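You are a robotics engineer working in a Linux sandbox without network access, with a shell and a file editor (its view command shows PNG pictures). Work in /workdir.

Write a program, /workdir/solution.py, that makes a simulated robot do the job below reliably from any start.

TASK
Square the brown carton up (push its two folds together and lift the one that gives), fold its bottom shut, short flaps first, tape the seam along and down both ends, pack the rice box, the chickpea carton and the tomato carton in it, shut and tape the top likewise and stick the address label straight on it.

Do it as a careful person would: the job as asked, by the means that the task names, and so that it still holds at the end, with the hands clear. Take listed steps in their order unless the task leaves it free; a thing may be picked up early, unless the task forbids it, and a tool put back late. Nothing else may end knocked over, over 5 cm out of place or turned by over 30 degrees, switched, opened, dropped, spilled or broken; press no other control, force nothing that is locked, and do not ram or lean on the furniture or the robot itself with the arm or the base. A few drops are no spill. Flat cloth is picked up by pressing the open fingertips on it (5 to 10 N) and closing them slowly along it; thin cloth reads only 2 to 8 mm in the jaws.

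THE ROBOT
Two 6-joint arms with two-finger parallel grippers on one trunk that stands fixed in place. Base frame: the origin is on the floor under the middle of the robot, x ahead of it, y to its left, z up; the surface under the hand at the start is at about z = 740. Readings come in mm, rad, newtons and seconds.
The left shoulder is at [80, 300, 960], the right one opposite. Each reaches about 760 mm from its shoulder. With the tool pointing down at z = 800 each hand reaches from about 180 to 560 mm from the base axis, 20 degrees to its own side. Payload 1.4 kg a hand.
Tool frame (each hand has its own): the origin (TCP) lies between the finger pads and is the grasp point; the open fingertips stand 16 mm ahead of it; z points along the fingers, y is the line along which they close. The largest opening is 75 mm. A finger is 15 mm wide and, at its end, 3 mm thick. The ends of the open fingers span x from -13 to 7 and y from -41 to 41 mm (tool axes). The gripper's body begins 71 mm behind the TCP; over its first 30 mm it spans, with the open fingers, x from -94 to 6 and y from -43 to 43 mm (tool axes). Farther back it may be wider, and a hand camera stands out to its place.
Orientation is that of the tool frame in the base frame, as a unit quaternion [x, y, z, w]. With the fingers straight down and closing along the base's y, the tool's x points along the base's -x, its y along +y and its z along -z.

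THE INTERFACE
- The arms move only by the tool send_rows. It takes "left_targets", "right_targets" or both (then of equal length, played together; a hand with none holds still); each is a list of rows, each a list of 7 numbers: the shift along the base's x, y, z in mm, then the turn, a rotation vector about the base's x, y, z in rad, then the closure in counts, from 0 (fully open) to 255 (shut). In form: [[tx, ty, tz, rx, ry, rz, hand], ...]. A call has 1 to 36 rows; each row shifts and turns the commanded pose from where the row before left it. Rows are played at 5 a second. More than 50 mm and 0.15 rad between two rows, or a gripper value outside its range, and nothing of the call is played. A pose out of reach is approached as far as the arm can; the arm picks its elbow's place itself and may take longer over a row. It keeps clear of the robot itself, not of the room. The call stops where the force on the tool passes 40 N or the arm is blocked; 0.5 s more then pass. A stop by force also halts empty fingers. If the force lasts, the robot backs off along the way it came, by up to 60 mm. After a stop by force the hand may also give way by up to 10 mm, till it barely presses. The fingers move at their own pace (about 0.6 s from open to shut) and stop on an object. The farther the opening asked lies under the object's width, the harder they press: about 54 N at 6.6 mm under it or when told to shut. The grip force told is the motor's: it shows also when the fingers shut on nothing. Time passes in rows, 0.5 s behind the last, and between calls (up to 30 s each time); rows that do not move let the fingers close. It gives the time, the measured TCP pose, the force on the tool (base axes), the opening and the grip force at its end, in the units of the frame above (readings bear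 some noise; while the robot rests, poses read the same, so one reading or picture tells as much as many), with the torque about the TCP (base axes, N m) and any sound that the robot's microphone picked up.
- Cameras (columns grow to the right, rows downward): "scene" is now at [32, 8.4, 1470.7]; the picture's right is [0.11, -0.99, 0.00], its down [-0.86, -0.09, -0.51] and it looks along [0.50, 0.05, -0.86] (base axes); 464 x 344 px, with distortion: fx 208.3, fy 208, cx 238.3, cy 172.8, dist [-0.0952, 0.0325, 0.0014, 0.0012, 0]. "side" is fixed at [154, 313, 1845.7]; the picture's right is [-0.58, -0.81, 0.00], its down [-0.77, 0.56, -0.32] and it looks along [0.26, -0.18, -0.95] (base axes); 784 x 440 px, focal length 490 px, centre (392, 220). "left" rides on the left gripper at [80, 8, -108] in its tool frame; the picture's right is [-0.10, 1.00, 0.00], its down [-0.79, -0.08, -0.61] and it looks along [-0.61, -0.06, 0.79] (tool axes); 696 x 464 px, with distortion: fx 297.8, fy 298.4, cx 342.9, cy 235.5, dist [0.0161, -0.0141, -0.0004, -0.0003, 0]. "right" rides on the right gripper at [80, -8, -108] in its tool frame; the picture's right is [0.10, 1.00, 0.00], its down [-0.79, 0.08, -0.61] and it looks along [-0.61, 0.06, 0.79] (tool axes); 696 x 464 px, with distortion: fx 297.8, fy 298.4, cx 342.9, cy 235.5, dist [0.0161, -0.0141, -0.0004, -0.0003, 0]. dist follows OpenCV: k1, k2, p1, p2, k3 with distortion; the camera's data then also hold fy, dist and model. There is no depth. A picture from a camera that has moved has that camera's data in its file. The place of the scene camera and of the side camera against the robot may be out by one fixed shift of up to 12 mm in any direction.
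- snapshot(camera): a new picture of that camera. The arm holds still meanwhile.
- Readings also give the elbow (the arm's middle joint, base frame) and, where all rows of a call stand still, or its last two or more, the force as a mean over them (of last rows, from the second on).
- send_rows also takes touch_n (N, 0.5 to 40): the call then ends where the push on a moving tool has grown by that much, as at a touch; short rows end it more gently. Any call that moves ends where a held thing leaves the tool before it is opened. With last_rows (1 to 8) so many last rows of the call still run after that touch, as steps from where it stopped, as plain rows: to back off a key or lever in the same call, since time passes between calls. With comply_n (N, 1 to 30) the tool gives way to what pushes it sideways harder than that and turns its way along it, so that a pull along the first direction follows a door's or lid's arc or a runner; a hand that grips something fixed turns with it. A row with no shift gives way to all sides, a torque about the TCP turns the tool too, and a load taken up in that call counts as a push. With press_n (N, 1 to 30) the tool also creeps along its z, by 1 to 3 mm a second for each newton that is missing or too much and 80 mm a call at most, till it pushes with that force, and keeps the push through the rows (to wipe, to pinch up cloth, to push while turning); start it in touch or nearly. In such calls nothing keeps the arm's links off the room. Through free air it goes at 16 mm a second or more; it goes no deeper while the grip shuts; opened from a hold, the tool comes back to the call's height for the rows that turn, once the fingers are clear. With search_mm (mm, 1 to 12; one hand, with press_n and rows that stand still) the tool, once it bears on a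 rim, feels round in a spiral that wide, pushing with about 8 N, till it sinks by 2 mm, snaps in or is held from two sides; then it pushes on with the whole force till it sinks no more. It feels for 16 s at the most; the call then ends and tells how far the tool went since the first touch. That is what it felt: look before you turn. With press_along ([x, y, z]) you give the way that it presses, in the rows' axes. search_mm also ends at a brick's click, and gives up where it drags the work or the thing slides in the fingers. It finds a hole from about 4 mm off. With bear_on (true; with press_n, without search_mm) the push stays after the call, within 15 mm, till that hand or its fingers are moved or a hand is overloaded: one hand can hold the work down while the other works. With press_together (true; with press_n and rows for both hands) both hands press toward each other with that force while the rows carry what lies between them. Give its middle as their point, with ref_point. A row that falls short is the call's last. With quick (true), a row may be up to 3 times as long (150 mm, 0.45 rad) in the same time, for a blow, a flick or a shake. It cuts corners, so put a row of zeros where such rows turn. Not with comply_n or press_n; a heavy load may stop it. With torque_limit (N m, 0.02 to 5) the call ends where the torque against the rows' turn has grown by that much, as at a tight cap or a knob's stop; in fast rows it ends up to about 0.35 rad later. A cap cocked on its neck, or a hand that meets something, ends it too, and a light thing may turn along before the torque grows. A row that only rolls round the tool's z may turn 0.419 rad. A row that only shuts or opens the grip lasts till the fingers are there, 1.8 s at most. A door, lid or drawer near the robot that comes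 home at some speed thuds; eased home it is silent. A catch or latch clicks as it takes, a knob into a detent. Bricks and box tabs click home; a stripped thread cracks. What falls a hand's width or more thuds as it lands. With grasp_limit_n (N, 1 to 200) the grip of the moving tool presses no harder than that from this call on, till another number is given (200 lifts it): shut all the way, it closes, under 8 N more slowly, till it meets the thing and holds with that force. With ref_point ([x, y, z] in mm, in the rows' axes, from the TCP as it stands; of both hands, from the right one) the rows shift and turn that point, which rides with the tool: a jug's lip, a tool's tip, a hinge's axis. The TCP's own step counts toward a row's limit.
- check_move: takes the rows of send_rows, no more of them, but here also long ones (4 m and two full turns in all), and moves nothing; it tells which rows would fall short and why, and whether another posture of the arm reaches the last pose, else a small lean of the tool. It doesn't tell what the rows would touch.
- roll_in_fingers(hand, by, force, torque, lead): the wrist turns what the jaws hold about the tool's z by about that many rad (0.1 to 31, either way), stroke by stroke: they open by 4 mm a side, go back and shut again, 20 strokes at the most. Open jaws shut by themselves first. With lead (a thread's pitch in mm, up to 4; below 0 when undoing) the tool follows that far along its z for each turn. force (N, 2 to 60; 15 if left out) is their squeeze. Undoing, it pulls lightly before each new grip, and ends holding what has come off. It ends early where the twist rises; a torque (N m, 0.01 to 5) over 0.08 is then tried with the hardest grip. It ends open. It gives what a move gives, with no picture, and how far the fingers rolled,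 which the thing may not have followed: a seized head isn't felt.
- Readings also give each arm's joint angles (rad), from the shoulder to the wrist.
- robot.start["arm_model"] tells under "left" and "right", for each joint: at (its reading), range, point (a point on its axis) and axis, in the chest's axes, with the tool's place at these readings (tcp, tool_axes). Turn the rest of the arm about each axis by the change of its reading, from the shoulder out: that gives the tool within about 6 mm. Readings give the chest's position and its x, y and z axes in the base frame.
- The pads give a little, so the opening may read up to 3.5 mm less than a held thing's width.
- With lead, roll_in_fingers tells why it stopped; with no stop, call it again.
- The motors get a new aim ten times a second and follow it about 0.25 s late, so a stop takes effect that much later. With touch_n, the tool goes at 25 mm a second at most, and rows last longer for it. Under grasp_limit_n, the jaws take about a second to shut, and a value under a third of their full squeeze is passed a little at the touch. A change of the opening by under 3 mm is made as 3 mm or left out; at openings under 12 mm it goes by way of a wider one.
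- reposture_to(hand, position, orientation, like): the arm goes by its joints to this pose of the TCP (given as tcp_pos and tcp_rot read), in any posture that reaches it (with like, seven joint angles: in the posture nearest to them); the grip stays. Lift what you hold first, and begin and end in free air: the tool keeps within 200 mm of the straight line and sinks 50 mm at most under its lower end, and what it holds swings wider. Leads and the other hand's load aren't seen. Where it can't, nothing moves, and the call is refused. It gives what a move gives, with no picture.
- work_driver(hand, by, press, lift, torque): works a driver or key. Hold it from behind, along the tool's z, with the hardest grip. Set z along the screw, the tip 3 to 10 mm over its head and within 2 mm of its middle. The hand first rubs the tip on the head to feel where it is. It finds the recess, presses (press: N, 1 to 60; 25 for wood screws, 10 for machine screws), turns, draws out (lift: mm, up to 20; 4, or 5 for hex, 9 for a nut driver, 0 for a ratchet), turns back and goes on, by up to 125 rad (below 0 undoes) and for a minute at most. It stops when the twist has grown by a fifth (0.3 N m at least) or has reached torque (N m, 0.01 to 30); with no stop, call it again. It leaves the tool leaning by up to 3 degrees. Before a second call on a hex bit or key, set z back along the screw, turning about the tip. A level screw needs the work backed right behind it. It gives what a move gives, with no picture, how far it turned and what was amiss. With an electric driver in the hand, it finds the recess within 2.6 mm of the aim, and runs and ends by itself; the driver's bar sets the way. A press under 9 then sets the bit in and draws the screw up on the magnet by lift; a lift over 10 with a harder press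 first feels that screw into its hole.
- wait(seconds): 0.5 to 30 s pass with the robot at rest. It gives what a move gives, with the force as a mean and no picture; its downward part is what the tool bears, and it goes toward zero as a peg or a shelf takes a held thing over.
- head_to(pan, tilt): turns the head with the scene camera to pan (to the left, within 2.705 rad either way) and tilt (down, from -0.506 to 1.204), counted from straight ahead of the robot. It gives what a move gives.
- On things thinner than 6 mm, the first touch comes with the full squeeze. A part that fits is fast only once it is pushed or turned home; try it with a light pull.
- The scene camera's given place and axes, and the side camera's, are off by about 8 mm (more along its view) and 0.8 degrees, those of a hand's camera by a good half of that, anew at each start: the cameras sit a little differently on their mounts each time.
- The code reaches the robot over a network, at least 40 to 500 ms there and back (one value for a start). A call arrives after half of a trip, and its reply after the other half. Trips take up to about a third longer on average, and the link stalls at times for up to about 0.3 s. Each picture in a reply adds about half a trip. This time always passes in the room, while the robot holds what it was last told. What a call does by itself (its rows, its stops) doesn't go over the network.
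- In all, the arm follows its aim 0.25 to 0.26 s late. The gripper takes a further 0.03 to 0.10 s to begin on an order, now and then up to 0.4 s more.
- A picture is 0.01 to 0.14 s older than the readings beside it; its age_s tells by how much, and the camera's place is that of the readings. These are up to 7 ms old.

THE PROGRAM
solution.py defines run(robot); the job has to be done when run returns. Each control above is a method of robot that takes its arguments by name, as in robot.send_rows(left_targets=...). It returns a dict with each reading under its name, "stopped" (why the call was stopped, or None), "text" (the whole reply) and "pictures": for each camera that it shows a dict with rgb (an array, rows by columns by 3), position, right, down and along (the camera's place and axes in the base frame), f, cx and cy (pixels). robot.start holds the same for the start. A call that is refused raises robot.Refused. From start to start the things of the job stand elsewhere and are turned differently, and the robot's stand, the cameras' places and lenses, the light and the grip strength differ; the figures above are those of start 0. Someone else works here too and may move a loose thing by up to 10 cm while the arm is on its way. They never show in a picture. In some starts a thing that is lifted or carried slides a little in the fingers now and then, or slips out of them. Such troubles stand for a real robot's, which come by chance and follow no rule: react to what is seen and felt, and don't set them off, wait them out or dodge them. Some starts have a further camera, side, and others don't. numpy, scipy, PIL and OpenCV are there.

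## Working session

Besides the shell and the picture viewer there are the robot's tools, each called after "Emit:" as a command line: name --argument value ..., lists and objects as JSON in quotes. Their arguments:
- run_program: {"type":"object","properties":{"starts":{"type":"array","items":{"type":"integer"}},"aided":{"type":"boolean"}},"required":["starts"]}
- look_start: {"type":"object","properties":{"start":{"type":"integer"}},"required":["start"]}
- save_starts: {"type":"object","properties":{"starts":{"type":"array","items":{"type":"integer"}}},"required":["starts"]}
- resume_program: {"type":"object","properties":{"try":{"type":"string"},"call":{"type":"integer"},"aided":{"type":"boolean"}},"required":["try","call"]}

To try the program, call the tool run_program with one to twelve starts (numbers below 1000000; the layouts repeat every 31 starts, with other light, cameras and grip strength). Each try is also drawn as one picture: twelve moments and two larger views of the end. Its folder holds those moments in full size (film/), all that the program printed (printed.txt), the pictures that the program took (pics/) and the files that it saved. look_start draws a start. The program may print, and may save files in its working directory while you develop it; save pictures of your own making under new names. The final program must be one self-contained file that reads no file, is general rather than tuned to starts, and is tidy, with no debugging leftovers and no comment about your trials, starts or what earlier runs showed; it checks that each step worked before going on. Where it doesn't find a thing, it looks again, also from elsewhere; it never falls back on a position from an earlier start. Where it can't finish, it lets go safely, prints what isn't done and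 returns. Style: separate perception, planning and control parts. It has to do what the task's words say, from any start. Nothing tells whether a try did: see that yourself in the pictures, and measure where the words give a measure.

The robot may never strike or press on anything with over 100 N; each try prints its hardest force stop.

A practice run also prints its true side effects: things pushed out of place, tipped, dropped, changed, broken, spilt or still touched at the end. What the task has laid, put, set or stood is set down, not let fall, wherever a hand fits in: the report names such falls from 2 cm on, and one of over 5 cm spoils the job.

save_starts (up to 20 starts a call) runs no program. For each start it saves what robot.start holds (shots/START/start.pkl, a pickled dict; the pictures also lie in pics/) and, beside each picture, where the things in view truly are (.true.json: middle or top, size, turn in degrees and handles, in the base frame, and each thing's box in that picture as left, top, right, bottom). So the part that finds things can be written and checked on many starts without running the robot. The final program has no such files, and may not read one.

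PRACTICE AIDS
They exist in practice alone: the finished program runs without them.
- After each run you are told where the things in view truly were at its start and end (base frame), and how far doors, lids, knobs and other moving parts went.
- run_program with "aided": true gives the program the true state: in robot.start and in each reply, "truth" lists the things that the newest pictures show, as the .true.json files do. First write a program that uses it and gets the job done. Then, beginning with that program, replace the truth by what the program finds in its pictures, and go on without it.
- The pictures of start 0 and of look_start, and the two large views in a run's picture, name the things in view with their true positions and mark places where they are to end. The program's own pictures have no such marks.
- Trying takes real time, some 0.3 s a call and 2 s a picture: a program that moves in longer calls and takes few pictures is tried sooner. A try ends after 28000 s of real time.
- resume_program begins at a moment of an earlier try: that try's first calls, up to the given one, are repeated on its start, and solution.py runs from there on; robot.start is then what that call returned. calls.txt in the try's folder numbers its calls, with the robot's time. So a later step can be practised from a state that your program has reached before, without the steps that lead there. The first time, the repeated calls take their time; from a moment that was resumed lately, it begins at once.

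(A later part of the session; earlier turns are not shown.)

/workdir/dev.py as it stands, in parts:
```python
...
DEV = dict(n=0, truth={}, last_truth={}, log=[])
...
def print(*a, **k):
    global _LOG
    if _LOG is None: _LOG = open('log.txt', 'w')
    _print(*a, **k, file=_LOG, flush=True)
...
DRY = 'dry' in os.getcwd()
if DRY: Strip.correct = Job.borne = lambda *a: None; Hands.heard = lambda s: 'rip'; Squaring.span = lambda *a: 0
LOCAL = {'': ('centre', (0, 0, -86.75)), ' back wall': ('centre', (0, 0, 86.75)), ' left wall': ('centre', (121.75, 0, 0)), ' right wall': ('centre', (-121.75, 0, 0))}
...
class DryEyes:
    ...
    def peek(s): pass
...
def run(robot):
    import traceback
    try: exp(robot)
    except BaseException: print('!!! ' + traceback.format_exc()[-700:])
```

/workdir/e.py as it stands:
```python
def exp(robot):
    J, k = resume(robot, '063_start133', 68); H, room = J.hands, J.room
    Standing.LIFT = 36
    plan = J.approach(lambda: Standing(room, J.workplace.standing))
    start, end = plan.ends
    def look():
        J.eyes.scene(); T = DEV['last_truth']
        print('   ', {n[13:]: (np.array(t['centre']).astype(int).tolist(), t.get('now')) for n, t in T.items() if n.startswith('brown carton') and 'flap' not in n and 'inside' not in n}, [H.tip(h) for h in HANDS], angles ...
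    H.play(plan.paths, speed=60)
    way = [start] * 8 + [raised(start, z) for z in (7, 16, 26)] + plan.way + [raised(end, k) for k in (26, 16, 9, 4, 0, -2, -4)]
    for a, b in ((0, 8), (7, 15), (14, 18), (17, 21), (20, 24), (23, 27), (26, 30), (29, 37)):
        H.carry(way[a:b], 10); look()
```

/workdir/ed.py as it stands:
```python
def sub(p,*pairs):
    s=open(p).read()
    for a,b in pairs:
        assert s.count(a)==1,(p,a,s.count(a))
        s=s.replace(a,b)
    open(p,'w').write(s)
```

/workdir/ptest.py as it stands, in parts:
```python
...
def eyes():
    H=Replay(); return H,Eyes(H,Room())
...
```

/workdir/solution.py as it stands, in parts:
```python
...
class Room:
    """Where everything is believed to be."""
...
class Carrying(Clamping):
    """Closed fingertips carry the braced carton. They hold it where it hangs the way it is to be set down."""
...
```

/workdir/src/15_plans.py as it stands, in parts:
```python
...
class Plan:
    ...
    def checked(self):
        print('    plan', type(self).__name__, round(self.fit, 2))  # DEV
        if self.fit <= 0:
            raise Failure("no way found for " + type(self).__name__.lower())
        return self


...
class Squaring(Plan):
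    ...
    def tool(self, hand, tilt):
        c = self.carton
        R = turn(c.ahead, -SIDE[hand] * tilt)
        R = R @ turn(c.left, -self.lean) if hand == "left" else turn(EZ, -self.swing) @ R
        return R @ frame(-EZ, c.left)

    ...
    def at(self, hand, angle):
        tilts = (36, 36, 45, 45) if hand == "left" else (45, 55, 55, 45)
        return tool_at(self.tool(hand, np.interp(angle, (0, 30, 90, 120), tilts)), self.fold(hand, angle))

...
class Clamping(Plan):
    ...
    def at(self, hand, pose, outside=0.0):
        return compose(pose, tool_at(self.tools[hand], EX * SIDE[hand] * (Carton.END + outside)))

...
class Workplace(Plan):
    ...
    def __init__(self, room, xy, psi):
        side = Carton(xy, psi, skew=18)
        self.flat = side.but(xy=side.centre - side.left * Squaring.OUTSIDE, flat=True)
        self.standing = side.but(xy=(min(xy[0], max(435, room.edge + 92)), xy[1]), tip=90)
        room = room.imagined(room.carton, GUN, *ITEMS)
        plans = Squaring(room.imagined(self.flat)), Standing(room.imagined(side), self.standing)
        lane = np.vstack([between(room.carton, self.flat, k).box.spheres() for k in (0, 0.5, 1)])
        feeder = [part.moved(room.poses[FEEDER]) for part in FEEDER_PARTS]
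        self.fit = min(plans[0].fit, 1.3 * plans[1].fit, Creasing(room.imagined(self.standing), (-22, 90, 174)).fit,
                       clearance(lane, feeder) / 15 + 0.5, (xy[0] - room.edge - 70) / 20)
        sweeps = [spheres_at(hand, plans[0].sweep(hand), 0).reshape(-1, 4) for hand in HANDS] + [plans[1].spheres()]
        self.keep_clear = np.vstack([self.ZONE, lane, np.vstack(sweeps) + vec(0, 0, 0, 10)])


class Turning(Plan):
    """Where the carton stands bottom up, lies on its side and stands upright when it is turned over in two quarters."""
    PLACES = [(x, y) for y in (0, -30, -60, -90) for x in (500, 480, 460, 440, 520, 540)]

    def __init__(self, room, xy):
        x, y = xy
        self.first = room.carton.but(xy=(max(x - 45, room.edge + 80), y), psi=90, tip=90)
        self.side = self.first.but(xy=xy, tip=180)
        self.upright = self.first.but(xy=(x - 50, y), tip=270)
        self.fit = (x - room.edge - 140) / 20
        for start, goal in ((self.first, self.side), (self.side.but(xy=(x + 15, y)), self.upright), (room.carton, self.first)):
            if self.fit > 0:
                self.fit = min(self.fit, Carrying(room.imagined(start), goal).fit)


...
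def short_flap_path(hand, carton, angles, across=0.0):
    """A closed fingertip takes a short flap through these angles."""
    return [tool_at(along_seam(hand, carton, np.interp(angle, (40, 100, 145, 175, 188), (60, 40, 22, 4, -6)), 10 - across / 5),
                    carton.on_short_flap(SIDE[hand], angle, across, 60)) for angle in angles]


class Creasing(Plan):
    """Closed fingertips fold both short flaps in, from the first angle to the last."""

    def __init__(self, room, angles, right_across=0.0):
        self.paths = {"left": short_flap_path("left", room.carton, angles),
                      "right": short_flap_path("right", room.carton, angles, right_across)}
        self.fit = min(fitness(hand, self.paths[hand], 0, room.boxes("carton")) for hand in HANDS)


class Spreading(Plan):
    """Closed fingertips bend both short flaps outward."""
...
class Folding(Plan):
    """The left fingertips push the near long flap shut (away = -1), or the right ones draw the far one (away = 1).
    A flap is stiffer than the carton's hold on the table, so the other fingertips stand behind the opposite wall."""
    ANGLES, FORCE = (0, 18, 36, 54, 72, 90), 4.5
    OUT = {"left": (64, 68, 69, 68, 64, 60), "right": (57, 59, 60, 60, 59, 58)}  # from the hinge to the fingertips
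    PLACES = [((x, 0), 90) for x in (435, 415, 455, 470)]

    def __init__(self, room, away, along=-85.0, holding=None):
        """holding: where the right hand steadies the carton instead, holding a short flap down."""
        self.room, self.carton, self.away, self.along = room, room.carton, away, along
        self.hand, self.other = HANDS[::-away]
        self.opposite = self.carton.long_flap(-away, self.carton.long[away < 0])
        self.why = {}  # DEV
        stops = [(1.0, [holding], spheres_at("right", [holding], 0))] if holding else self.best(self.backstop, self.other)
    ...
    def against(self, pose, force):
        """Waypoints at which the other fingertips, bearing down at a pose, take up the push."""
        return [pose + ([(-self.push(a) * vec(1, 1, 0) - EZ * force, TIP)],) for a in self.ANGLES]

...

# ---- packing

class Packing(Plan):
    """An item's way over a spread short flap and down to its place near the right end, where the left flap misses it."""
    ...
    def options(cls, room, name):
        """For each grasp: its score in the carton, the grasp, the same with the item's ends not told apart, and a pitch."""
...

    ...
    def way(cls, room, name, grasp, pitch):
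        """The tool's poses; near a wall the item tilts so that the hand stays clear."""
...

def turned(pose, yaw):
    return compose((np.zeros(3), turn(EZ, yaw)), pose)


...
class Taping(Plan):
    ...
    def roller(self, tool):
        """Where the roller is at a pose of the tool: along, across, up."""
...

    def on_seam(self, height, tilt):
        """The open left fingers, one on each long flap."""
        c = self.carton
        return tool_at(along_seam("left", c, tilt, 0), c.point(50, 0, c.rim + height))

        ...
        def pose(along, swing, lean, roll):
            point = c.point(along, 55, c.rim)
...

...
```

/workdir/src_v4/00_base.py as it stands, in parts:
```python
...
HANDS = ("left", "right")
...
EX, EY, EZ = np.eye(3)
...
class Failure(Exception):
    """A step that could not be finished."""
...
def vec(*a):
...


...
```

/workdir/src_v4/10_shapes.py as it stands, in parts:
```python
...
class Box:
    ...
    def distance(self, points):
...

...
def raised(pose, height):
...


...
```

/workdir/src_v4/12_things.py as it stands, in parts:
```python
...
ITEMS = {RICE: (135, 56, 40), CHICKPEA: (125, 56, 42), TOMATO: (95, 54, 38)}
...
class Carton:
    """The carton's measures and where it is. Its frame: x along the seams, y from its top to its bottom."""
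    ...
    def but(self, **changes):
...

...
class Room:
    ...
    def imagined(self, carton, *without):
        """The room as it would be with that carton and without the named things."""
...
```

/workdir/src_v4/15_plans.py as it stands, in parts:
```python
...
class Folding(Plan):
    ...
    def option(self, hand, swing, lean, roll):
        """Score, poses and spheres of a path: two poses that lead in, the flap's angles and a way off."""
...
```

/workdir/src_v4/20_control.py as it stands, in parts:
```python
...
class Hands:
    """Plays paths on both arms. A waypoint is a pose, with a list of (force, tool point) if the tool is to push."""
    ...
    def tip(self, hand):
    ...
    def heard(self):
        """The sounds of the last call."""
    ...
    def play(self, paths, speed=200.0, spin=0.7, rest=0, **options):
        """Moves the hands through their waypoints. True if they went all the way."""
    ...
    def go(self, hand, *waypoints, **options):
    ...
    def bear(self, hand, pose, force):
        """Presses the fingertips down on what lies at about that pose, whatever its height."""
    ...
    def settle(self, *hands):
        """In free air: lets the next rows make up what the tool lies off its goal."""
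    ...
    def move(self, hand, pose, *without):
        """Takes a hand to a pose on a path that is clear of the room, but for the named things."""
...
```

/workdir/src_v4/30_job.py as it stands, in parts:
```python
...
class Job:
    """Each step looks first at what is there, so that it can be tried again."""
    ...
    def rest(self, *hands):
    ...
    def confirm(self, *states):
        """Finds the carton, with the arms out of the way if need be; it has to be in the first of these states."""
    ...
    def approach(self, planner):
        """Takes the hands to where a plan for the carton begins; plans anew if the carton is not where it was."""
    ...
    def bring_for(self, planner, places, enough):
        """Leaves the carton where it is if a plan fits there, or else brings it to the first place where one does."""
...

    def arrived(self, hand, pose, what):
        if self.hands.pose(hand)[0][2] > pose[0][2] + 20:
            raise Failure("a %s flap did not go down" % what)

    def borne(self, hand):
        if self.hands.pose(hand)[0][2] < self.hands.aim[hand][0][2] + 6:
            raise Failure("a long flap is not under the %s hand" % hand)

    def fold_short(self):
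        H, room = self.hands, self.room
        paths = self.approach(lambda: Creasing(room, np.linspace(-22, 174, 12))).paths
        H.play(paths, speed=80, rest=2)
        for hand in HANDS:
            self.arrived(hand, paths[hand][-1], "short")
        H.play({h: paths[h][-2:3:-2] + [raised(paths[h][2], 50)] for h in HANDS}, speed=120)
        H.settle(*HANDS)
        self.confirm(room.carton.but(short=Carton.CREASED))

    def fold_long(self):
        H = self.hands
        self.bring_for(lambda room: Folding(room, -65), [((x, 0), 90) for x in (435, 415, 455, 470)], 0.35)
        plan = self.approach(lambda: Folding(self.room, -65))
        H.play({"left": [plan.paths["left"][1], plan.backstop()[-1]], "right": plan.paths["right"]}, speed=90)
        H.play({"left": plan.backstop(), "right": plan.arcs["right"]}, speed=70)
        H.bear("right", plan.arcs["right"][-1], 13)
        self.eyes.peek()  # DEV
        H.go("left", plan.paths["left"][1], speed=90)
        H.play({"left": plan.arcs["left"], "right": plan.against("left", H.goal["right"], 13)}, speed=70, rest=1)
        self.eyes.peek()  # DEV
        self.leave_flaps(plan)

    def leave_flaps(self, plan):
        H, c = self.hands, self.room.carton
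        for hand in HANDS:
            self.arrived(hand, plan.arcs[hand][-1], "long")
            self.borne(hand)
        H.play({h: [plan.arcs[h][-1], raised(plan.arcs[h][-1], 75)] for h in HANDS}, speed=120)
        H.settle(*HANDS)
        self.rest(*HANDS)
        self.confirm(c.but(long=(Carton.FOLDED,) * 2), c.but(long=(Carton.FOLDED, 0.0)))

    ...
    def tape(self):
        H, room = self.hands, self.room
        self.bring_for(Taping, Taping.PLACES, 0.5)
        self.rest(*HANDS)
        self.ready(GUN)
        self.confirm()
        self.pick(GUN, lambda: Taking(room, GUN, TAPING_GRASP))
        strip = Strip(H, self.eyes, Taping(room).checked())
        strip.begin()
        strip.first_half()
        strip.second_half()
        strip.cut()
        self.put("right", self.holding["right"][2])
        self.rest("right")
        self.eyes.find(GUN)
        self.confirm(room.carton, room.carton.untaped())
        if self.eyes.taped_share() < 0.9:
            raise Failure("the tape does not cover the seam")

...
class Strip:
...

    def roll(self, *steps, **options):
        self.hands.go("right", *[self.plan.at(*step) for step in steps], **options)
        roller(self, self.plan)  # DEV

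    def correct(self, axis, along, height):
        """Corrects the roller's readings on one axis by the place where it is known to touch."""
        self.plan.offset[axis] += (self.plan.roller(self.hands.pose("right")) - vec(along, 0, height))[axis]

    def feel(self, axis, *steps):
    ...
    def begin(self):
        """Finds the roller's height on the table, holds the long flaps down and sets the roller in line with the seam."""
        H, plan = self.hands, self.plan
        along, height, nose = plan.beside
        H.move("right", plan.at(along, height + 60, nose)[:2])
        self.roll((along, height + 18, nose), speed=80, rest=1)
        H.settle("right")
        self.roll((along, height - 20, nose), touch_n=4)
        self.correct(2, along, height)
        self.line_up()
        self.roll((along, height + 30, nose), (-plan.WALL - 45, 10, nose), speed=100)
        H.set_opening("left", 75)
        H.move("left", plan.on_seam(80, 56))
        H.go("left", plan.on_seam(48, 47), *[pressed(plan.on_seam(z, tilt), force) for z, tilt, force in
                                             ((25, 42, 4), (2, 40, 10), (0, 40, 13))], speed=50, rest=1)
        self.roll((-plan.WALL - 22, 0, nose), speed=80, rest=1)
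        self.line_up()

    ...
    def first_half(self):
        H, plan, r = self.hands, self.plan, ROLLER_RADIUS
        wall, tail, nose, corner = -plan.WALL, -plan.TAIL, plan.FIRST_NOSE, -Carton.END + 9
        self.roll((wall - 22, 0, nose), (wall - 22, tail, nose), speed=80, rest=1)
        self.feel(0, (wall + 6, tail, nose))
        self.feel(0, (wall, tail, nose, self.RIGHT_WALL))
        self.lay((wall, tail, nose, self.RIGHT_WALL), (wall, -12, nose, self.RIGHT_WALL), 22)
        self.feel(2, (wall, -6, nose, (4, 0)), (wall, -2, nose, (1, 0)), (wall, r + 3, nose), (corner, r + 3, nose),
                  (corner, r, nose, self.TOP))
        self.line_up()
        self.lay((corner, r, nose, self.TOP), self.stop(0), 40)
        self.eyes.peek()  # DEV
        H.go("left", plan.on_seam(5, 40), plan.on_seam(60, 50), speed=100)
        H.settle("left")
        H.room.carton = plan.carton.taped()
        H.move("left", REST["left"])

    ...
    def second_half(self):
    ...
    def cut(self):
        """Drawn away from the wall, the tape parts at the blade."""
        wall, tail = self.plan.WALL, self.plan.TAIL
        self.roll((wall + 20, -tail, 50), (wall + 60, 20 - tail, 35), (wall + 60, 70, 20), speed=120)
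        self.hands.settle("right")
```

View /workdir/v/a.png

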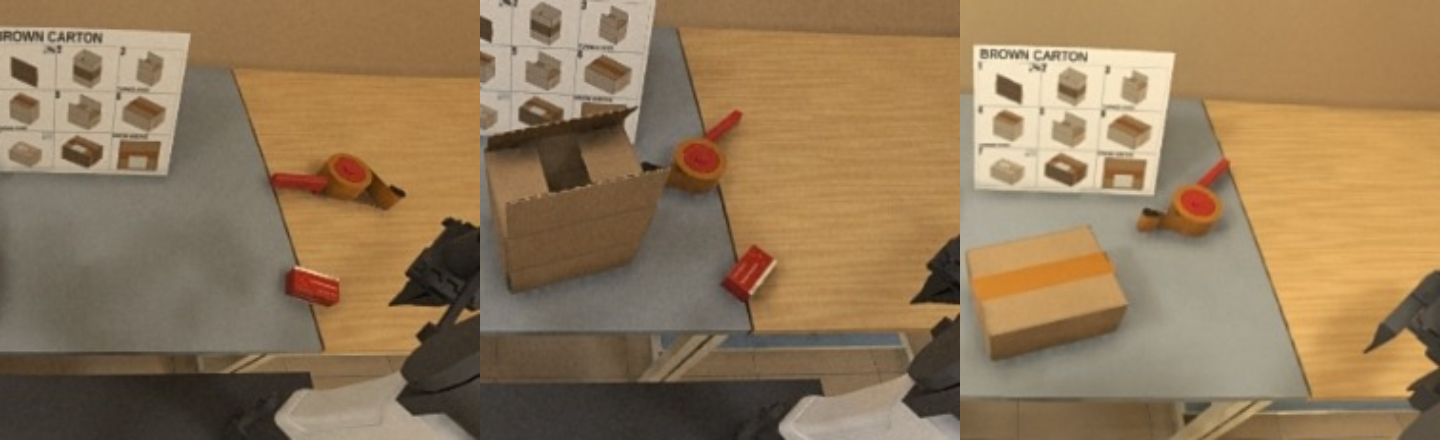

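```bash
cd /workdir && cat > e1.py <<'EOF'
from ed import sub
s=open('src/30_job.py').read()
a=s.index('    def arrived(self'); b=s.index('    # ---- packing')
s=s[:a]+'''    def arrived(self, hand, pose, what):
        if self.hands.pose(hand)[0][2] > pose[0][2] + 20:
            raise Failure("a %s flap did not go down" % what)

    def fold_short(self):
        H, room = self.hands, self.room
        paths = self.approach(lambda: Creasing(room, np.linspace(-22, Creasing.DEEP, 13))).paths
        H.play(paths, speed=80, rest=2)
        self.eyes.peek()  # DEV
        for hand in HANDS:
            self.arrived(hand, paths[hand][-1], "short")
        H.play({h: paths[h][-2:3:-2] + [raised(paths[h][2], 50)] for h in HANDS}, speed=120)
        H.settle(*HANDS)
        self.confirm(room.carton.but(short=Carton.CREASED))

    def fold_long(self):
        for away in (-1, 1):
            if self.room.carton.long[away > 0] == 0:
                self.bring_for(lambda room: Folding(room, away), Folding.PLACES, 0.3)
                self.fold_flap(away)

    def fold_flap(self, away):
        """Folds a long flap in, following the carton as far as the fingertips behind it give way."""
        H, plan = self.hands, self.approach(lambda: Folding(self.room, away))
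        H.play(plan.paths, speed=70, rest=1)
        stood, ahead = H.tip(plan.other), plan.carton.ahead
        for arc in (plan.arc[:2], plan.arc[2:4], plan.arc[4:]):
            given = ahead * (ahead @ (H.tip(plan.other) - stood))
            H.go(plan.hand, *[(p + given, R, push) for p, R, push in arc], speed=70)
            print('   given', given @ ahead)  # DEV
            self.eyes.peek()  # DEV
        self.crease(plan, (plan.arc[-1][0] + given, plan.arc[-1][1]))

    def crease(self, plan, pose):
        """Presses a long flap home and lets it go."""
        H, c = self.hands, plan.carton
        H.bear(plan.hand, pose, 10)
        self.eyes.peek()  # DEV
        self.arrived(plan.hand, pose, "long")
        if H.pose(plan.hand)[0][2] < pose[0][2] - 22:
            raise Failure("a long flap is not under the fingertips")
        H.go(plan.hand, pose, raised(pose, 75), speed=120)
        H.settle(plan.hand)
        self.rest(*HANDS)
        folded = c.but(long=(c.FOLDED, c.FOLDED if plan.away > 0 else c.long[1]))
        self.confirm(folded, *[c] * (plan.away > 0))
        if self.room.carton.distance(folded) > 40:
            self.room.carton = self.room.carton.but(long=c.long)
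            raise Failure("the carton has slid away")

    def spread(self):
        H, room = self.hands, self.room
        if room.carton.short == 0:
            self.bring_for(Filling, Filling.PLACES, 0.6)
        paths = self.approach(lambda: Spreading(room)).paths
        H.play(paths, speed=90, rest=1)
        H.play({h: [raised(paths[h][-2], 20), raised(paths[h][-3], 70)] for h in HANDS}, speed=120)
        H.settle(*HANDS)
        before, room.carton = room.carton, room.carton.but(short=Carton.SPREAD)
        self.rest(*HANDS)
        self.confirm(room.carton, before)

    def shut_top(self):
        if self.room.carton.long[0] == 0:
            self.fold_over_items()
        self.fold_long()

    def fold_over_items(self):
        """The items leave room to crease the left short flap only; the right one is held till a long flap covers it."""
        H, room = self.hands, self.room
        paths = self.approach(lambda: Creasing(room, np.linspace(-65, 85, 9), 28)).paths
        c = room.carton
        hold, deep = short_flap_path("right", c, [97], 28)[0], short_flap_path("left", c, np.linspace(100, Creasing.DEEP, 7))
        plan = Folding(room.imagined(c.but(short=Carton.CREASED)), -1, -25, hold).checked()
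        H.play(paths, speed=90)
        H.go("right", hold, speed=50)
        H.bear("right", hold, 15)
        self.arrived("right", hold, "short")
        H.go("left", *deep, speed=70, rest=2)
        self.eyes.peek()  # DEV
        H.go("left", *deep[::-1], raised(short_flap_path("left", c, [60])[0], 70), speed=120)
        H.settle("left")
        room.carton = plan.carton
        H.move("left", plan.paths["left"][0])
        H.go("left", plan.paths["left"][1], speed=70)
        H.play({"left": plan.arc[:4], "right": plan.against(H.goal["right"], 15)[:4]}, speed=70)
        self.eyes.peek()  # DEV
        H.go("right", hold, (hold[0] - hold[1][:, 2] * 140, hold[1]), speed=140)
        H.settle("right")
        H.go("left", *plan.arc[4:], speed=70)
        self.crease(plan, plan.arc[-1][:2])

'''+s[b:]
open('src/30_job.py','w').write(s)
sub('src/15_plans.py',
('''    """Closed fingertips fold both short flaps in, from the first angle to the last."""
''','''    """Closed fingertips fold both short flaps in, from the first angle to the last."""
    DEEP = 188.0  # folded right against the wall, a flap springs back to level
'''),
('(-22, 90, 174)).fit','(-22, 90, Creasing.DEEP)).fit'),
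('PLACES = [((x, 0), 90) for x in (435, 415, 455, 470)]','PLACES = [((x, 0), 85) for x in (430, 410, 450, 470)]'),
('''def turned(pose, yaw):''','''class Filling(Plan):
    """A place where the upright carton can be packed and shut."""
    PLACES = [((x, 0), 90) for x in (420, 435, 450, 470)]

    def __init__(self, room):
        c = self.carton = room.carton
        spread, half_shut = room.imagined(c.but(short=c.SPREAD)), room.imagined(c.but(long=(c.FOLDED, 0.0)))
        self.fit = min(Spreading(room).fit, 1.5 * Folding(half_shut, 1).fit,
                       *[max(option[0] for option in Packing.options(spread, name)) - 0.1 for name in ITEMS])


def turned(pose, yaw):'''),
('for x in (500, 480, 460, 440, 520, 540)]','for x in (480, 460, 500, 440, 520, 540)]'))
sub('src/30_job.py',
('''        strip.begin()
        strip.first_half()
        strip.second_half()
        strip.cut()
''','''        strip.run()
'''),
('''    def roll(self, *steps, **options):
        self.hands.go("right", *[self.plan.at(*step) for step in steps], **options)
        roller(self, self.plan)  # DEV

    def correct(self, axis, along, height):
        """Corrects the roller's readings on one axis by the place where it is known to touch."""
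        self.plan.offset[axis] += (self.plan.roller(self.hands.pose("right")) - vec(along, 0, height))[axis]
''','''    def run(self):
        H = self.hands
        self.begin()
        try:
            self.first_half()
            self.second_half()
        except Failure:
            H.settle("right")
            H.go("right", self.plan.off(H.pose("right")), speed=120)
            raise
        self.cut()

    def roll(self, *steps, **options):
        self.hands.go("right", *[self.plan.at(*step) for step in steps], **options)
        roller(self, self.plan)  # DEV
        if "snap" in self.hands.heard():
            raise Failure("the tape has parted")

    def miss(self, along, height):
        return self.plan.roller(self.hands.pose("right")) - vec(along, 0, height)

    def correct(self, axis, along, height, limit=18.0):
        """Corrects the roller's readings on one axis by the place where it is known to touch."""
        miss = self.miss(along, height)
        if abs(miss[axis]) > limit or np.linalg.norm(miss) > limit + 15:
            raise Failure("the roller is not on the carton")
        self.plan.offset[axis] += miss[axis]
'''),
('''(along, height - 20, nose), touch_n=4)
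        self.correct(2, along, height)''','''(along, height - 35, nose), touch_n=4)
        self.correct(2, along, height, 33)'''),
('''((25, 42, 4), (2, 40, 10), (0, 40, 13))], speed=50, rest=1)
''','''((25, 42, 4), (2, 40, 10))], speed=50)
        H.bear("left", plan.on_seam(0, 40), 16)
'''),
('''-plan.TAIL, plan.FIRST_NOSE, -Carton.END + 9''','''-plan.TAIL, plan.FIRST_NOSE, -Carton.END + 15'''),
('''        self.feel(2, (wall, -6, nose, (4, 0)), (wall, -2, nose, (1, 0)), (wall, r + 3, nose), (corner, r + 3, nose),
                  (corner, r, nose, self.TOP))
''','''        self.roll((wall, -6, nose, (4, 0)), (wall, -2, nose, (1, 0)), speed=30)
        for height in (r + 12, r + 24):
            self.roll((wall - 2, height, nose), (corner - 8, height - 2, nose), speed=40, rest=1)
            if self.miss(corner - 8, height)[0] > -9:
                break
        self.feel(2, (corner, r, nose, self.TOP))
'''),
('''        self.roll((wall + 20, -tail, 50), (wall + 60, 20 - tail, 35), (wall + 60, 70, 20), speed=120)
''','''        self.hands.go("right", *[self.plan.at(*step) for step in (
            (wall + 20, -tail, 50), (wall + 60, 20 - tail, 35), (wall + 60, 70, 20))], speed=120)
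        print('   cut:', self.hands.heard())  # DEV
'''))
sub('src/15_plans.py',('''    def on_seam(self, height, tilt):''','''    def off(self, tool):
        """The tool's pose with the gun drawn away from the carton, wherever it was."""
        along, _, height = self.roller(tool)
        return tool[0] + self.carton.left * (40 * np.sign(along) if height < 0 else -30) + EZ * 110, tool[1]

    def on_seam(self, height, tilt):'''))
sub('dev.py',("Strip.correct = Job.borne = lambda *a: None;","Strip.correct = lambda *a: None; Job.arrived = lambda *a: None; Hands.bear = lambda s, h, p, f: s.go(h, p);"))
EOF
python3 e1.py; printf 'def exp(robot):\n    steps(Job(robot), tries=1 if DRY else 3)\n' > e.py; ./mk.sh; time python3 dry.py 1 | tr '\n' '|' | sed -E 's/ +/ /g' | cut -c1-2500; cat dryall.sh
```

```text
=== MARK 0 step 0 find the things t 0| edge 228.0|=== MARK 2 step 1 make room t 8| plan Workplace 0.61| workplace [380. -25. 90.]| plan Moving 1.0| rests -13.962108523284314| plan Moving 1.0| rests -10.037540982002838|=== MARK 24 step 2 square the carton t 46| plan Dragging 0.97| plan Dragging 0.97| plan Squaring 1.0|=== MARK 60 step 3 stand it bottom up t 110| plan Standing 0.55|=== MARK 65 step 4 fold the short bottom flaps t 128| plan Creasing 1.0|=== MARK 71 step 5 fold the long bottom flaps t 154| plan Folding 0.57| given 0.0| given 0.0| given 0.0| plan Folding 0.72| given 0.0| given 0.0| given 0.0|!!! Failure('no free way for the left hand')|!!! ~~~~~~^^^^^^^^^^^^^| File "solution.py", line 1664, in persist| return step()| File "solution.py", line 1950, in fold_long| self.fold_flap(away)| ~~~~~~~~~~~~~~^^^^^^| File "solution.py", line 1962, in fold_flap| self.crease(plan, (plan.arc[-1][0] + given, plan.arc[-1][1]))| ~~~~~~~~~~~^^^^^^^^^^^^^^^^^^^^^^^^^^^^^^^^^^^^^^^^^^^^^^^^^^|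 File "solution.py", line 1974, in crease| self.rest(*HANDS)| ~~~~~~~~~^^^^^^^^| File "solution.py", line 1693, in rest| self.hands.move(hand, REST[hand])| ~~~~~~~~~~~~~~~^^^^^^^^^^^^^^^^^^| File "solution.py", line 1610, in move| raise Failure("no free way for the %s hand" % hand)|sol.Failure: no free way for the left hand|31 {'left table': (-4, 18), 'right table': (-4, 1)}|39 {'left table': (-4, 3), 'right table': (-3, 0)}|50 {'left table': (-3, 1)}|70 {'hands': (-23, 24)}|71 {'hands': (2, 0)}|calls 90 t 202.2|
#!/bin/bash
cd /workdir
one(){ OMP_NUM_THREADS=1 OPENBLAS_NUM_THREADS=1 python3 dry.py $1 > /tmp/dryout_$1.txt 2>&1; }
export -f one
echo ${@:-$(seq 0 30)} | tr ' ' '\n' | xargs -P2 -I{} bash -c 'one {}'
for i in ${@:-$(seq 0 30)}; do python3 - $i <<'P'
import sys,re
t=open('/tmp/dryout_%s.txt'%sys.argv[1]).read()
low=[f'{a}{b}' for a,b in re.findall(r'plan (\w+) (-?[\d.]+)',t) if float(b)<0.4]
last=re.findall(r'step (\d+)',t)
print(sys.argv[1],'step',last[-1:] ,re.findall(r'edge (\d+)',t),re.findall(r'workplace (\[.*?\])',t),'moves',t.count('Moving'),low,re.findall(r'!!! (\w+\(.*\))\n',t)[:1] or (t[-200:] if '!!!' in t or 'Error' in t else ''),[l[:70] for l in t.split('\n') if re.match(r'\d+ \{',l) and not re.match(r"\d+ \{'(left|right) table': \(-[0-9],",l) and 'REACH\': ((0.0' not in l])
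P
done
real	0m28.032s
user	0m27.787s
sys	0m0.391s
```

```bash
cd /workdir && cat > e1.py <<'EOF'
from ed import sub
sub('src/30_job.py',
('''        paths = self.approach(lambda: Creasing(room, np.linspace(-22, Creasing.DEEP, 13))).paths
        H.play(paths, speed=80, rest=2)
        self.eyes.peek()  # DEV
        for hand in HANDS:
            self.arrived(hand, paths[hand][-1], "short")
        H.play({h: paths[h][-2:3:-2] + [raised(paths[h][2], 50)] for h in HANDS}, speed=120)
''','''        paths = self.approach(lambda: Creasing(room, np.linspace(-22, 152, 11))).paths
        H.play(paths, speed=80)
        for hand in HANDS:
            self.arrived(hand, paths[hand][-1], "short")
            H.go(hand, *short_flap_path(hand, room.carton, Creasing.HOME), speed=60, rest=1)
            self.eyes.peek()  # DEV
            H.go(hand, paths[hand][-1], speed=80)
        H.play({h: paths[h][-2:3:-2] + [raised(paths[h][2], 50)] for h in HANDS}, speed=120)
'''),
('np.linspace(100, Creasing.DEEP, 7))','(100, 118, 135, 152) + Creasing.HOME)'),
('''        H.go(plan.hand, pose, raised(pose, 75), speed=120)
        H.settle(plan.hand)
        self.rest(*HANDS)
''','''        H.go(plan.hand, pose, raised(pose, 75), speed=120)
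        H.settle(plan.hand)
        self.rest(plan.hand)
        if len(plan.paths[plan.other]) > 1:
            H.go(plan.other, plan.paths[plan.other][0], speed=120)
        self.rest(plan.other)
'''))
sub('src/15_plans.py',
('''    DEEP = 188.0  # folded right against the wall, a flap springs back to level
''','''    HOME = (170, 186)  # folded right against the wall, a flap springs back to level
'''),
('(-22, 90, Creasing.DEEP)).fit','(-22, 90, 170)).fit'),
('(40, 100, 145, 175, 188), (60, 40, 22, 4, -6))','(40, 100, 145, 175, 186), (60, 40, 22, 4, -5))'))
EOF
python3 e1.py; ./mk.sh; ./dryall.sh 1 13 20 0
```

```text
1 step ['16'] ['228'] ['[380. -25.  90.]'] moves 3 []  ["114 {'right REACH': ((-0.01), 1, [-0.49, 0.59, 2.52, -1.55, 2.15, 0.31", "256 {'right REACH': ((-0.01), 1, [-0.49, 0.59, 2.52, -1.55, 2.15, 0.31"]
13 step ['16'] ['378'] ['[472. -25.  90.]'] moves 6 ['Moving0.21', 'Turning0.35', 'Carrying0.35', 'Moving0.16']  ["127 {'right REACH': ((-0.01), 1, [-0.49, 0.59, 2.52, -1.55, 2.15, 0.31", "283 {'right REACH': ((-0.01), 1, [-0.49, 0.59, 2.52, -1.55, 2.15, 0.31"]
20 step ['16'] ['268'] ['[472. -25.  90.]'] moves 3 []  ["105 {'right REACH': ((-0.01), 1, [-0.49, 0.59, 2.52, -1.55, 2.15, 0.31", "245 {'right REACH': ((-0.01), 1, [-0.49, 0.59, 2.52, -1.55, 2.15, 0.31"]
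0 step ['16'] ['235'] ['[380. -25.  90.]'] moves 4 []  ["125 {'right REACH': ((-0.01), 1, [-0.49, 0.59, 2.52, -1.55, 2.15, 0.31", "266 {'right REACH': ((-0.01), 1, [-0.49, 0.59, 2.52, -1.55, 2.15, 0.31"]
```

```bash
cd /workdir && grep -v picture runs/067_start133/log.txt | sed -E 's/ +/ /g; s/r\[[^]]*\] //g; s/e\[[^]]*\] //g; s/array//g' | cut -c1-420 | tail -16
```

```text
 73 t133.5 | l [481 161 834] F[-2 12 7] o60.0 | r [469 -124 832] F[0 -7 2] o59.7 
 {'': ([476, 19, 742], None), 'right wall': ([474, -104, 829], 89.2), 'left wall': ([479, 139, 829], 89.2), 'back wall': ([476, 17, 915], 90.8)} [([483.1, 145.2, 833.3]), ([ 472.1, -108.4, 831.2])] bbf=0 btf=0 bw=90 fbf=0 ftf=0 lbf=0 ltf=0 lw=89 rbf=0 rtf=0 rw=89
 75 t135.7 | l [477 157 891] F[3 12 -3] o60.0 | r [464 -127 898] F[0 -12 0] o59.7 
 {'': ([447, 17, 807], None), 'right wall': ([469, -108, 894], 86.8), 'left wall': ([474, 136, 887], 86.8), 'back wall': ([495, 12, 973], 93.2)} [([479.1, 141. , 888.4]), ([ 467.3, -111.6, 895.5])] bbf=0 btf=0 bw=93 ftf=0 lbf=0 ltf=0 lw=86 rbf=0 rtf=0 rw=86
 77 t136.9 | l [468 154 913] F[0 11 -2] o60.0 | r [460 -130 920] F[-2 -12 -1] o59.7 
 {'': ([420, 15, 841], None), 'right wall': ([464, -111, 917], 86.9), 'left wall': ([465, 133, 914], 86.9), 'back wall': ([509, 8, 990], 93.1)} [([469. , 138.4, 910.2]), ([ 461.8, -114.1, 917.7])] bbf=0 btf=0 bw=93 ftf=0 lbf=0 ltf=0 lw=86 rbf=0 rtf=0 rw=86
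 79 t138.2 | l [456 145 930] F[-1 0 0] o60.3 | r [452 -128 934] F[0 0 -1] o59.7 
 {'': ([442, 31, 770], None), 'right wall': ([448, -99, 884], 67.8), 'left wall': ([437, 137, 828], 67.8), 'back wall': ([443, 7, 942], 112.2)} [([455.8, 129.7, 927.1]), ([ 453.6, -112.6, 931. ])] bbf=0 btf=0 bw=112 fbf=0 ftf=1 lbf=0 ltf=0 lw=67 rbf=0 rtf=0 rw=67
 81 t139.5 | l [449 135 938] F[2 2 1] o60.3 | r [446 -122 938] F[-2 -1 1] o59.7 
 {'': ([428, 51, 773], None), 'right wall': ([438, -87, 888], 60.3), 'left wall': ([424, 148, 827], 60.3), 'back wall': ([433, 10, 941], 119.7)} [([448.7, 118.9, 935.2]), ([ 446. , -106.6, 934.7])] bbf=0 btf=0 bw=119 fbf=0 ftf=1 lbf=0 ltf=0 lw=60 rbf=0 rtf=0 rw=60
 83 t140.8 | l [441 126 935] F[2 2 1] o60.3 | r [440 -119 932] F[-2 -1 -1] o59.7 
 {'': ([418, 77, 780], None), 'right wall': ([431, -75, 895], 45.4), 'left wall': ([411, 156, 821], 45.4), 'back wall': ([425, 4, 936], 134.6)} [([440.1, 109.8, 932.4]), ([ 439.2, -103.2, 929.3])] bbf=0 btf=0 bw=134 ftf=1 lbf=0 ltf=0 lw=45 rbf=0 rtf=0 rw=45
 85 t142.0 | l [432 114 918] F[2 1 1] o60.3 | r [434 -112 912] F[-2 0 -1] o59.7 
 {'': ([400, 126, 780], None), 'right wall': ([357, -38, 884], 30.2), 'back wall': ([372, 20, 912], 149.8), 'left wall': ([415, 184, 809], 30.2)} [([431.1, 97.7, 915.5]), ([432.9, -96.7, 909.2])] bbf=0 btf=0 bw=149 fbf=0 ftf=1 lbf=0 ltf=0 lw=30 rtf=0 rw=30
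 87 t144.2 | l [434 97 882] F[1 6 11] o59.7 | r [435 -94 871] F[0 -4 -3] o59.4 
 {'': ([406, 138, 790], None), 'right wall': ([366, -44, 875], 2.0), 'back wall': ([374, -10, 867], 178.0), 'left wall': ([413, 173, 782], 2.0)} [([432.9, 81.2, 880.4]), ([433.5, -78.3, 868.6])] btf=0 bw=178 fbf=0 ftf=0 lbf=0 ltf=0 lw=2 rbf=0 rtf=0 rw=2
```

```bash
cd /workdir && python3 - <<'EOF'
import cv2,numpy as np,glob
fs=sorted(glob.glob('runs/067_start133/p*_scene.jpg'))[-6:]
ims=[cv2.resize(cv2.imread(f)[40:260,110:370],(390,330)) for f in fs]
cv2.imwrite('v/a.png',np.vstack([np.hstack(ims[:3]),np.hstack(ims[3:])]))
EOF
```

```text
(no output)
```

View /workdir/v/a.png

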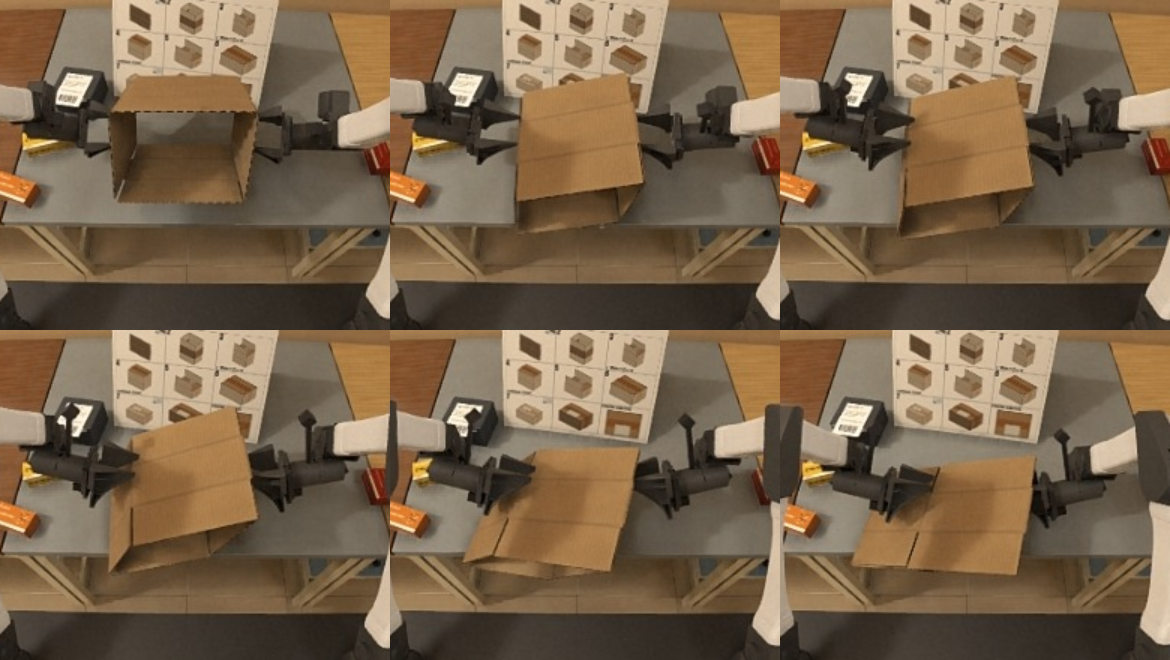

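```bash
cd /workdir && sed -n '/^def slide/,/^def snap/p' src/05_camera.py; cat > t63.py <<'EOF'
import sys,pickle,glob,os,time
os.makedirs('/tmp/dry_t',exist_ok=True); os.chdir('/tmp/dry_t')
exec(open('/workdir/solution.py').read())
import builtins; print=builtins.print
room=Room(); room.edge=280
for tip,shut,long in ((90,0,(50,50)),(180,1,(0,0)),(270,1,(0,0))):
  print('tip',tip)
  for x,y in ((360,0),(450,0),(450,-120),(450,120),(520,0),(560,-60),(600,0)):
    goal=Carton((450,0),90,tip=tip,shut=shut,long=long)
    print((x,y),*['%5.2f'%max(-1,Carrying(room.imagined(goal.but(xy=(x,y),psi=psi)),goal).fit) for psi in range(45,136,15)])
EOF
python3 t63.py
```

```text
def slide(view, layers, reach):
    """layers: pairs of evidence and solids, each hiding those before it. Finds the shift of up to reach pixels at which
    they cover most evidence; gives the sum of that, its mean over the pixels that bear any, and the shift on the table."""
    masks = [view.mask(solids) for _, solids in layers]
    u, v, width, height = cv2.boundingRect(np.bitwise_or.reduce(masks))
    if not width:
        return -np.inf, -1.0, np.zeros(2)
    hidden, total, known = np.zeros((height, width), np.float32), 0, 0
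    for (evidence, _), mask in zip(layers[::-1], masks[::-1]):
        shown = mask[v:v + height, u:u + width] * (1 - hidden)
        hidden += shown
        around = np.pad(evidence, reach)[v:v + height + 2 * reach, u:u + width + 2 * reach]
        total = total + cv2.matchTemplate(around, shown, cv2.TM_CCORR)
        known = known + cv2.matchTemplate((around != 0).astype(np.float32), shown, cv2.TM_CCORR)
    _, score, _, at = cv2.minMaxLoc(total)
    middle = np.vstack(layers[-1][1]).mean(0)
    shift = view.on_level(view.project(middle) + at - reach, middle[2]) - middle
    return score, score / max(known[at[::-1]], hidden.sum() / 2), shift[:2]


def search(view, look, guesses, reach):
    """Slides look(parameters), a list of layers, from each guess; the first two parameters are a place on the table.
    Gives the best sum of evidence, its mean and the parameters."""
    found = []
    for guess in guesses:
        x = np.array(guess, float)
        for span in (reach, 6):
            score, mean, shift = slide(view, look(x), span)
            x[:2] += shift
        found.append((score, mean, x))
    return max(found, key=lambda result: result[0])


def disc(centre, radius, axes=np.eye(3), length=0.0):
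    """The corners of a round plate or cylinder about the third axis."""
    rim = [(radius * np.cos(a), radius * np.sin(a), z) for a in np.arange(16) * np.pi / 8 for z in {-length / 2, length / 2}]
    return centre + np.array(rim) @ axes.T


class Colours:
    """Evidence for each colour in a view: from -1 (another colour) to 1, and 0 where nothing can be told."""

    def __init__(self, view, hidden, grey):
        """grey: how the grey table shows to this camera."""
        r, g, b = np.moveaxis(view.rgb / grey, -1, 0)
        total = r + b + 0.08
        red, yellow = (r - g) / total, (g - b) / total
        warm = red + yellow
        tests = {"card": [(warm - 0.14) / 0.14],
                 "grey": [(0.14 - warm) / 0.1],
                 "red": [(red - 0.26) / 0.12, (red - 2 * yellow) / 0.15],
                 "orange": [(warm - 0.4 + 0.5 * np.maximum(r - 1.25, 0)) / 0.08, (2 * yellow - red) / 0.1, (1.5 * red - yellow) / 0.08],
                 "yellow": [(yellow - 0.13) / 0.08, (yellow - 1.6 * red - 0.02) / 0.06],
                 "white": [(b - 1.15) / 0.35],
                 "dark": [(0.72 - r) / 0.25]}
        self.known = view.inside & ~hidden
        self.tests = tests

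    def __getitem__(self, colour):
        return (np.clip(np.min(self.tests[colour], 0) + 1e-6, -1, 1) * self.known).astype(np.float32)

    def filled(self, colour, gaps, rim=0):
        """The same with print of up to so many pixels filled in, and the white within rim pixels of the colour counted in."""
        image = np.where(self.known, self[colour], -1)
        image = np.maximum(image, np.minimum(cv2.dilate(image, np.ones((2 * rim + 1,) * 2)), self["white"]))
        return (cv2.morphologyEx(image, cv2.MORPH_CLOSE, np.ones((gaps | 1,) * 2)) * self.known).astype(np.float32)
tip 90
(360, 0)  0.54  0.98  0.99  1.00  0.99  0.98  0.54
(450, 0) -1.00  0.99  1.00  1.00  1.00  0.98 -1.00
(450, -120)  0.78  0.99  1.00  1.00  1.00 -0.20 -1.00
(450, 120) -1.00 -0.20  1.00  1.00  1.00  0.99  0.78
(520, 0) -1.00  0.96  0.99  1.00  0.99  0.75 -1.00
(560, -60) -1.00  0.11  0.97  1.00  0.97 -0.06 -1.00
(600, 0) -1.00 -0.76  0.80  0.98  0.80 -0.76 -1.00
tip 180
(360, 0) -0.26  0.97  0.98  1.00  0.98  0.97 -0.26
(450, 0) -1.00  0.99  1.00  1.00  1.00  0.99 -1.00
(450, -120)  0.50  0.99  1.00  1.00  1.00  0.16 -1.00
(450, 120) -1.00  0.16  1.00  1.00  1.00  0.99  0.50
(520, 0) -1.00  0.97  1.00  1.00  0.99  0.66 -1.00
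(560, -60) -1.00  0.17  0.98  1.00  0.98  0.17 -1.00
(600, 0) -1.00 -1.00  0.72  0.99  0.72 -1.00 -1.00
tip 270
(360, 0) -0.29 -0.29  0.97  1.00  0.97 -0.29 -0.29
(450, 0) -0.80  0.99  1.00  1.00  1.00  0.98 -0.80
(450, -120) -0.13  0.99  1.00  1.00  1.00  0.51 -1.00
(450, 120) -1.00  0.51  1.00  1.00  1.00  0.99 -0.13
(520, 0) -1.00  0.45  0.99  1.00  0.99 -0.33 -1.00
(560, -60) -1.00 -0.35  0.69  1.00  0.69 -0.81 -1.00
(600, 0) -1.00 -0.81 -0.33  0.98 -0.33 -0.81 -1.00
```

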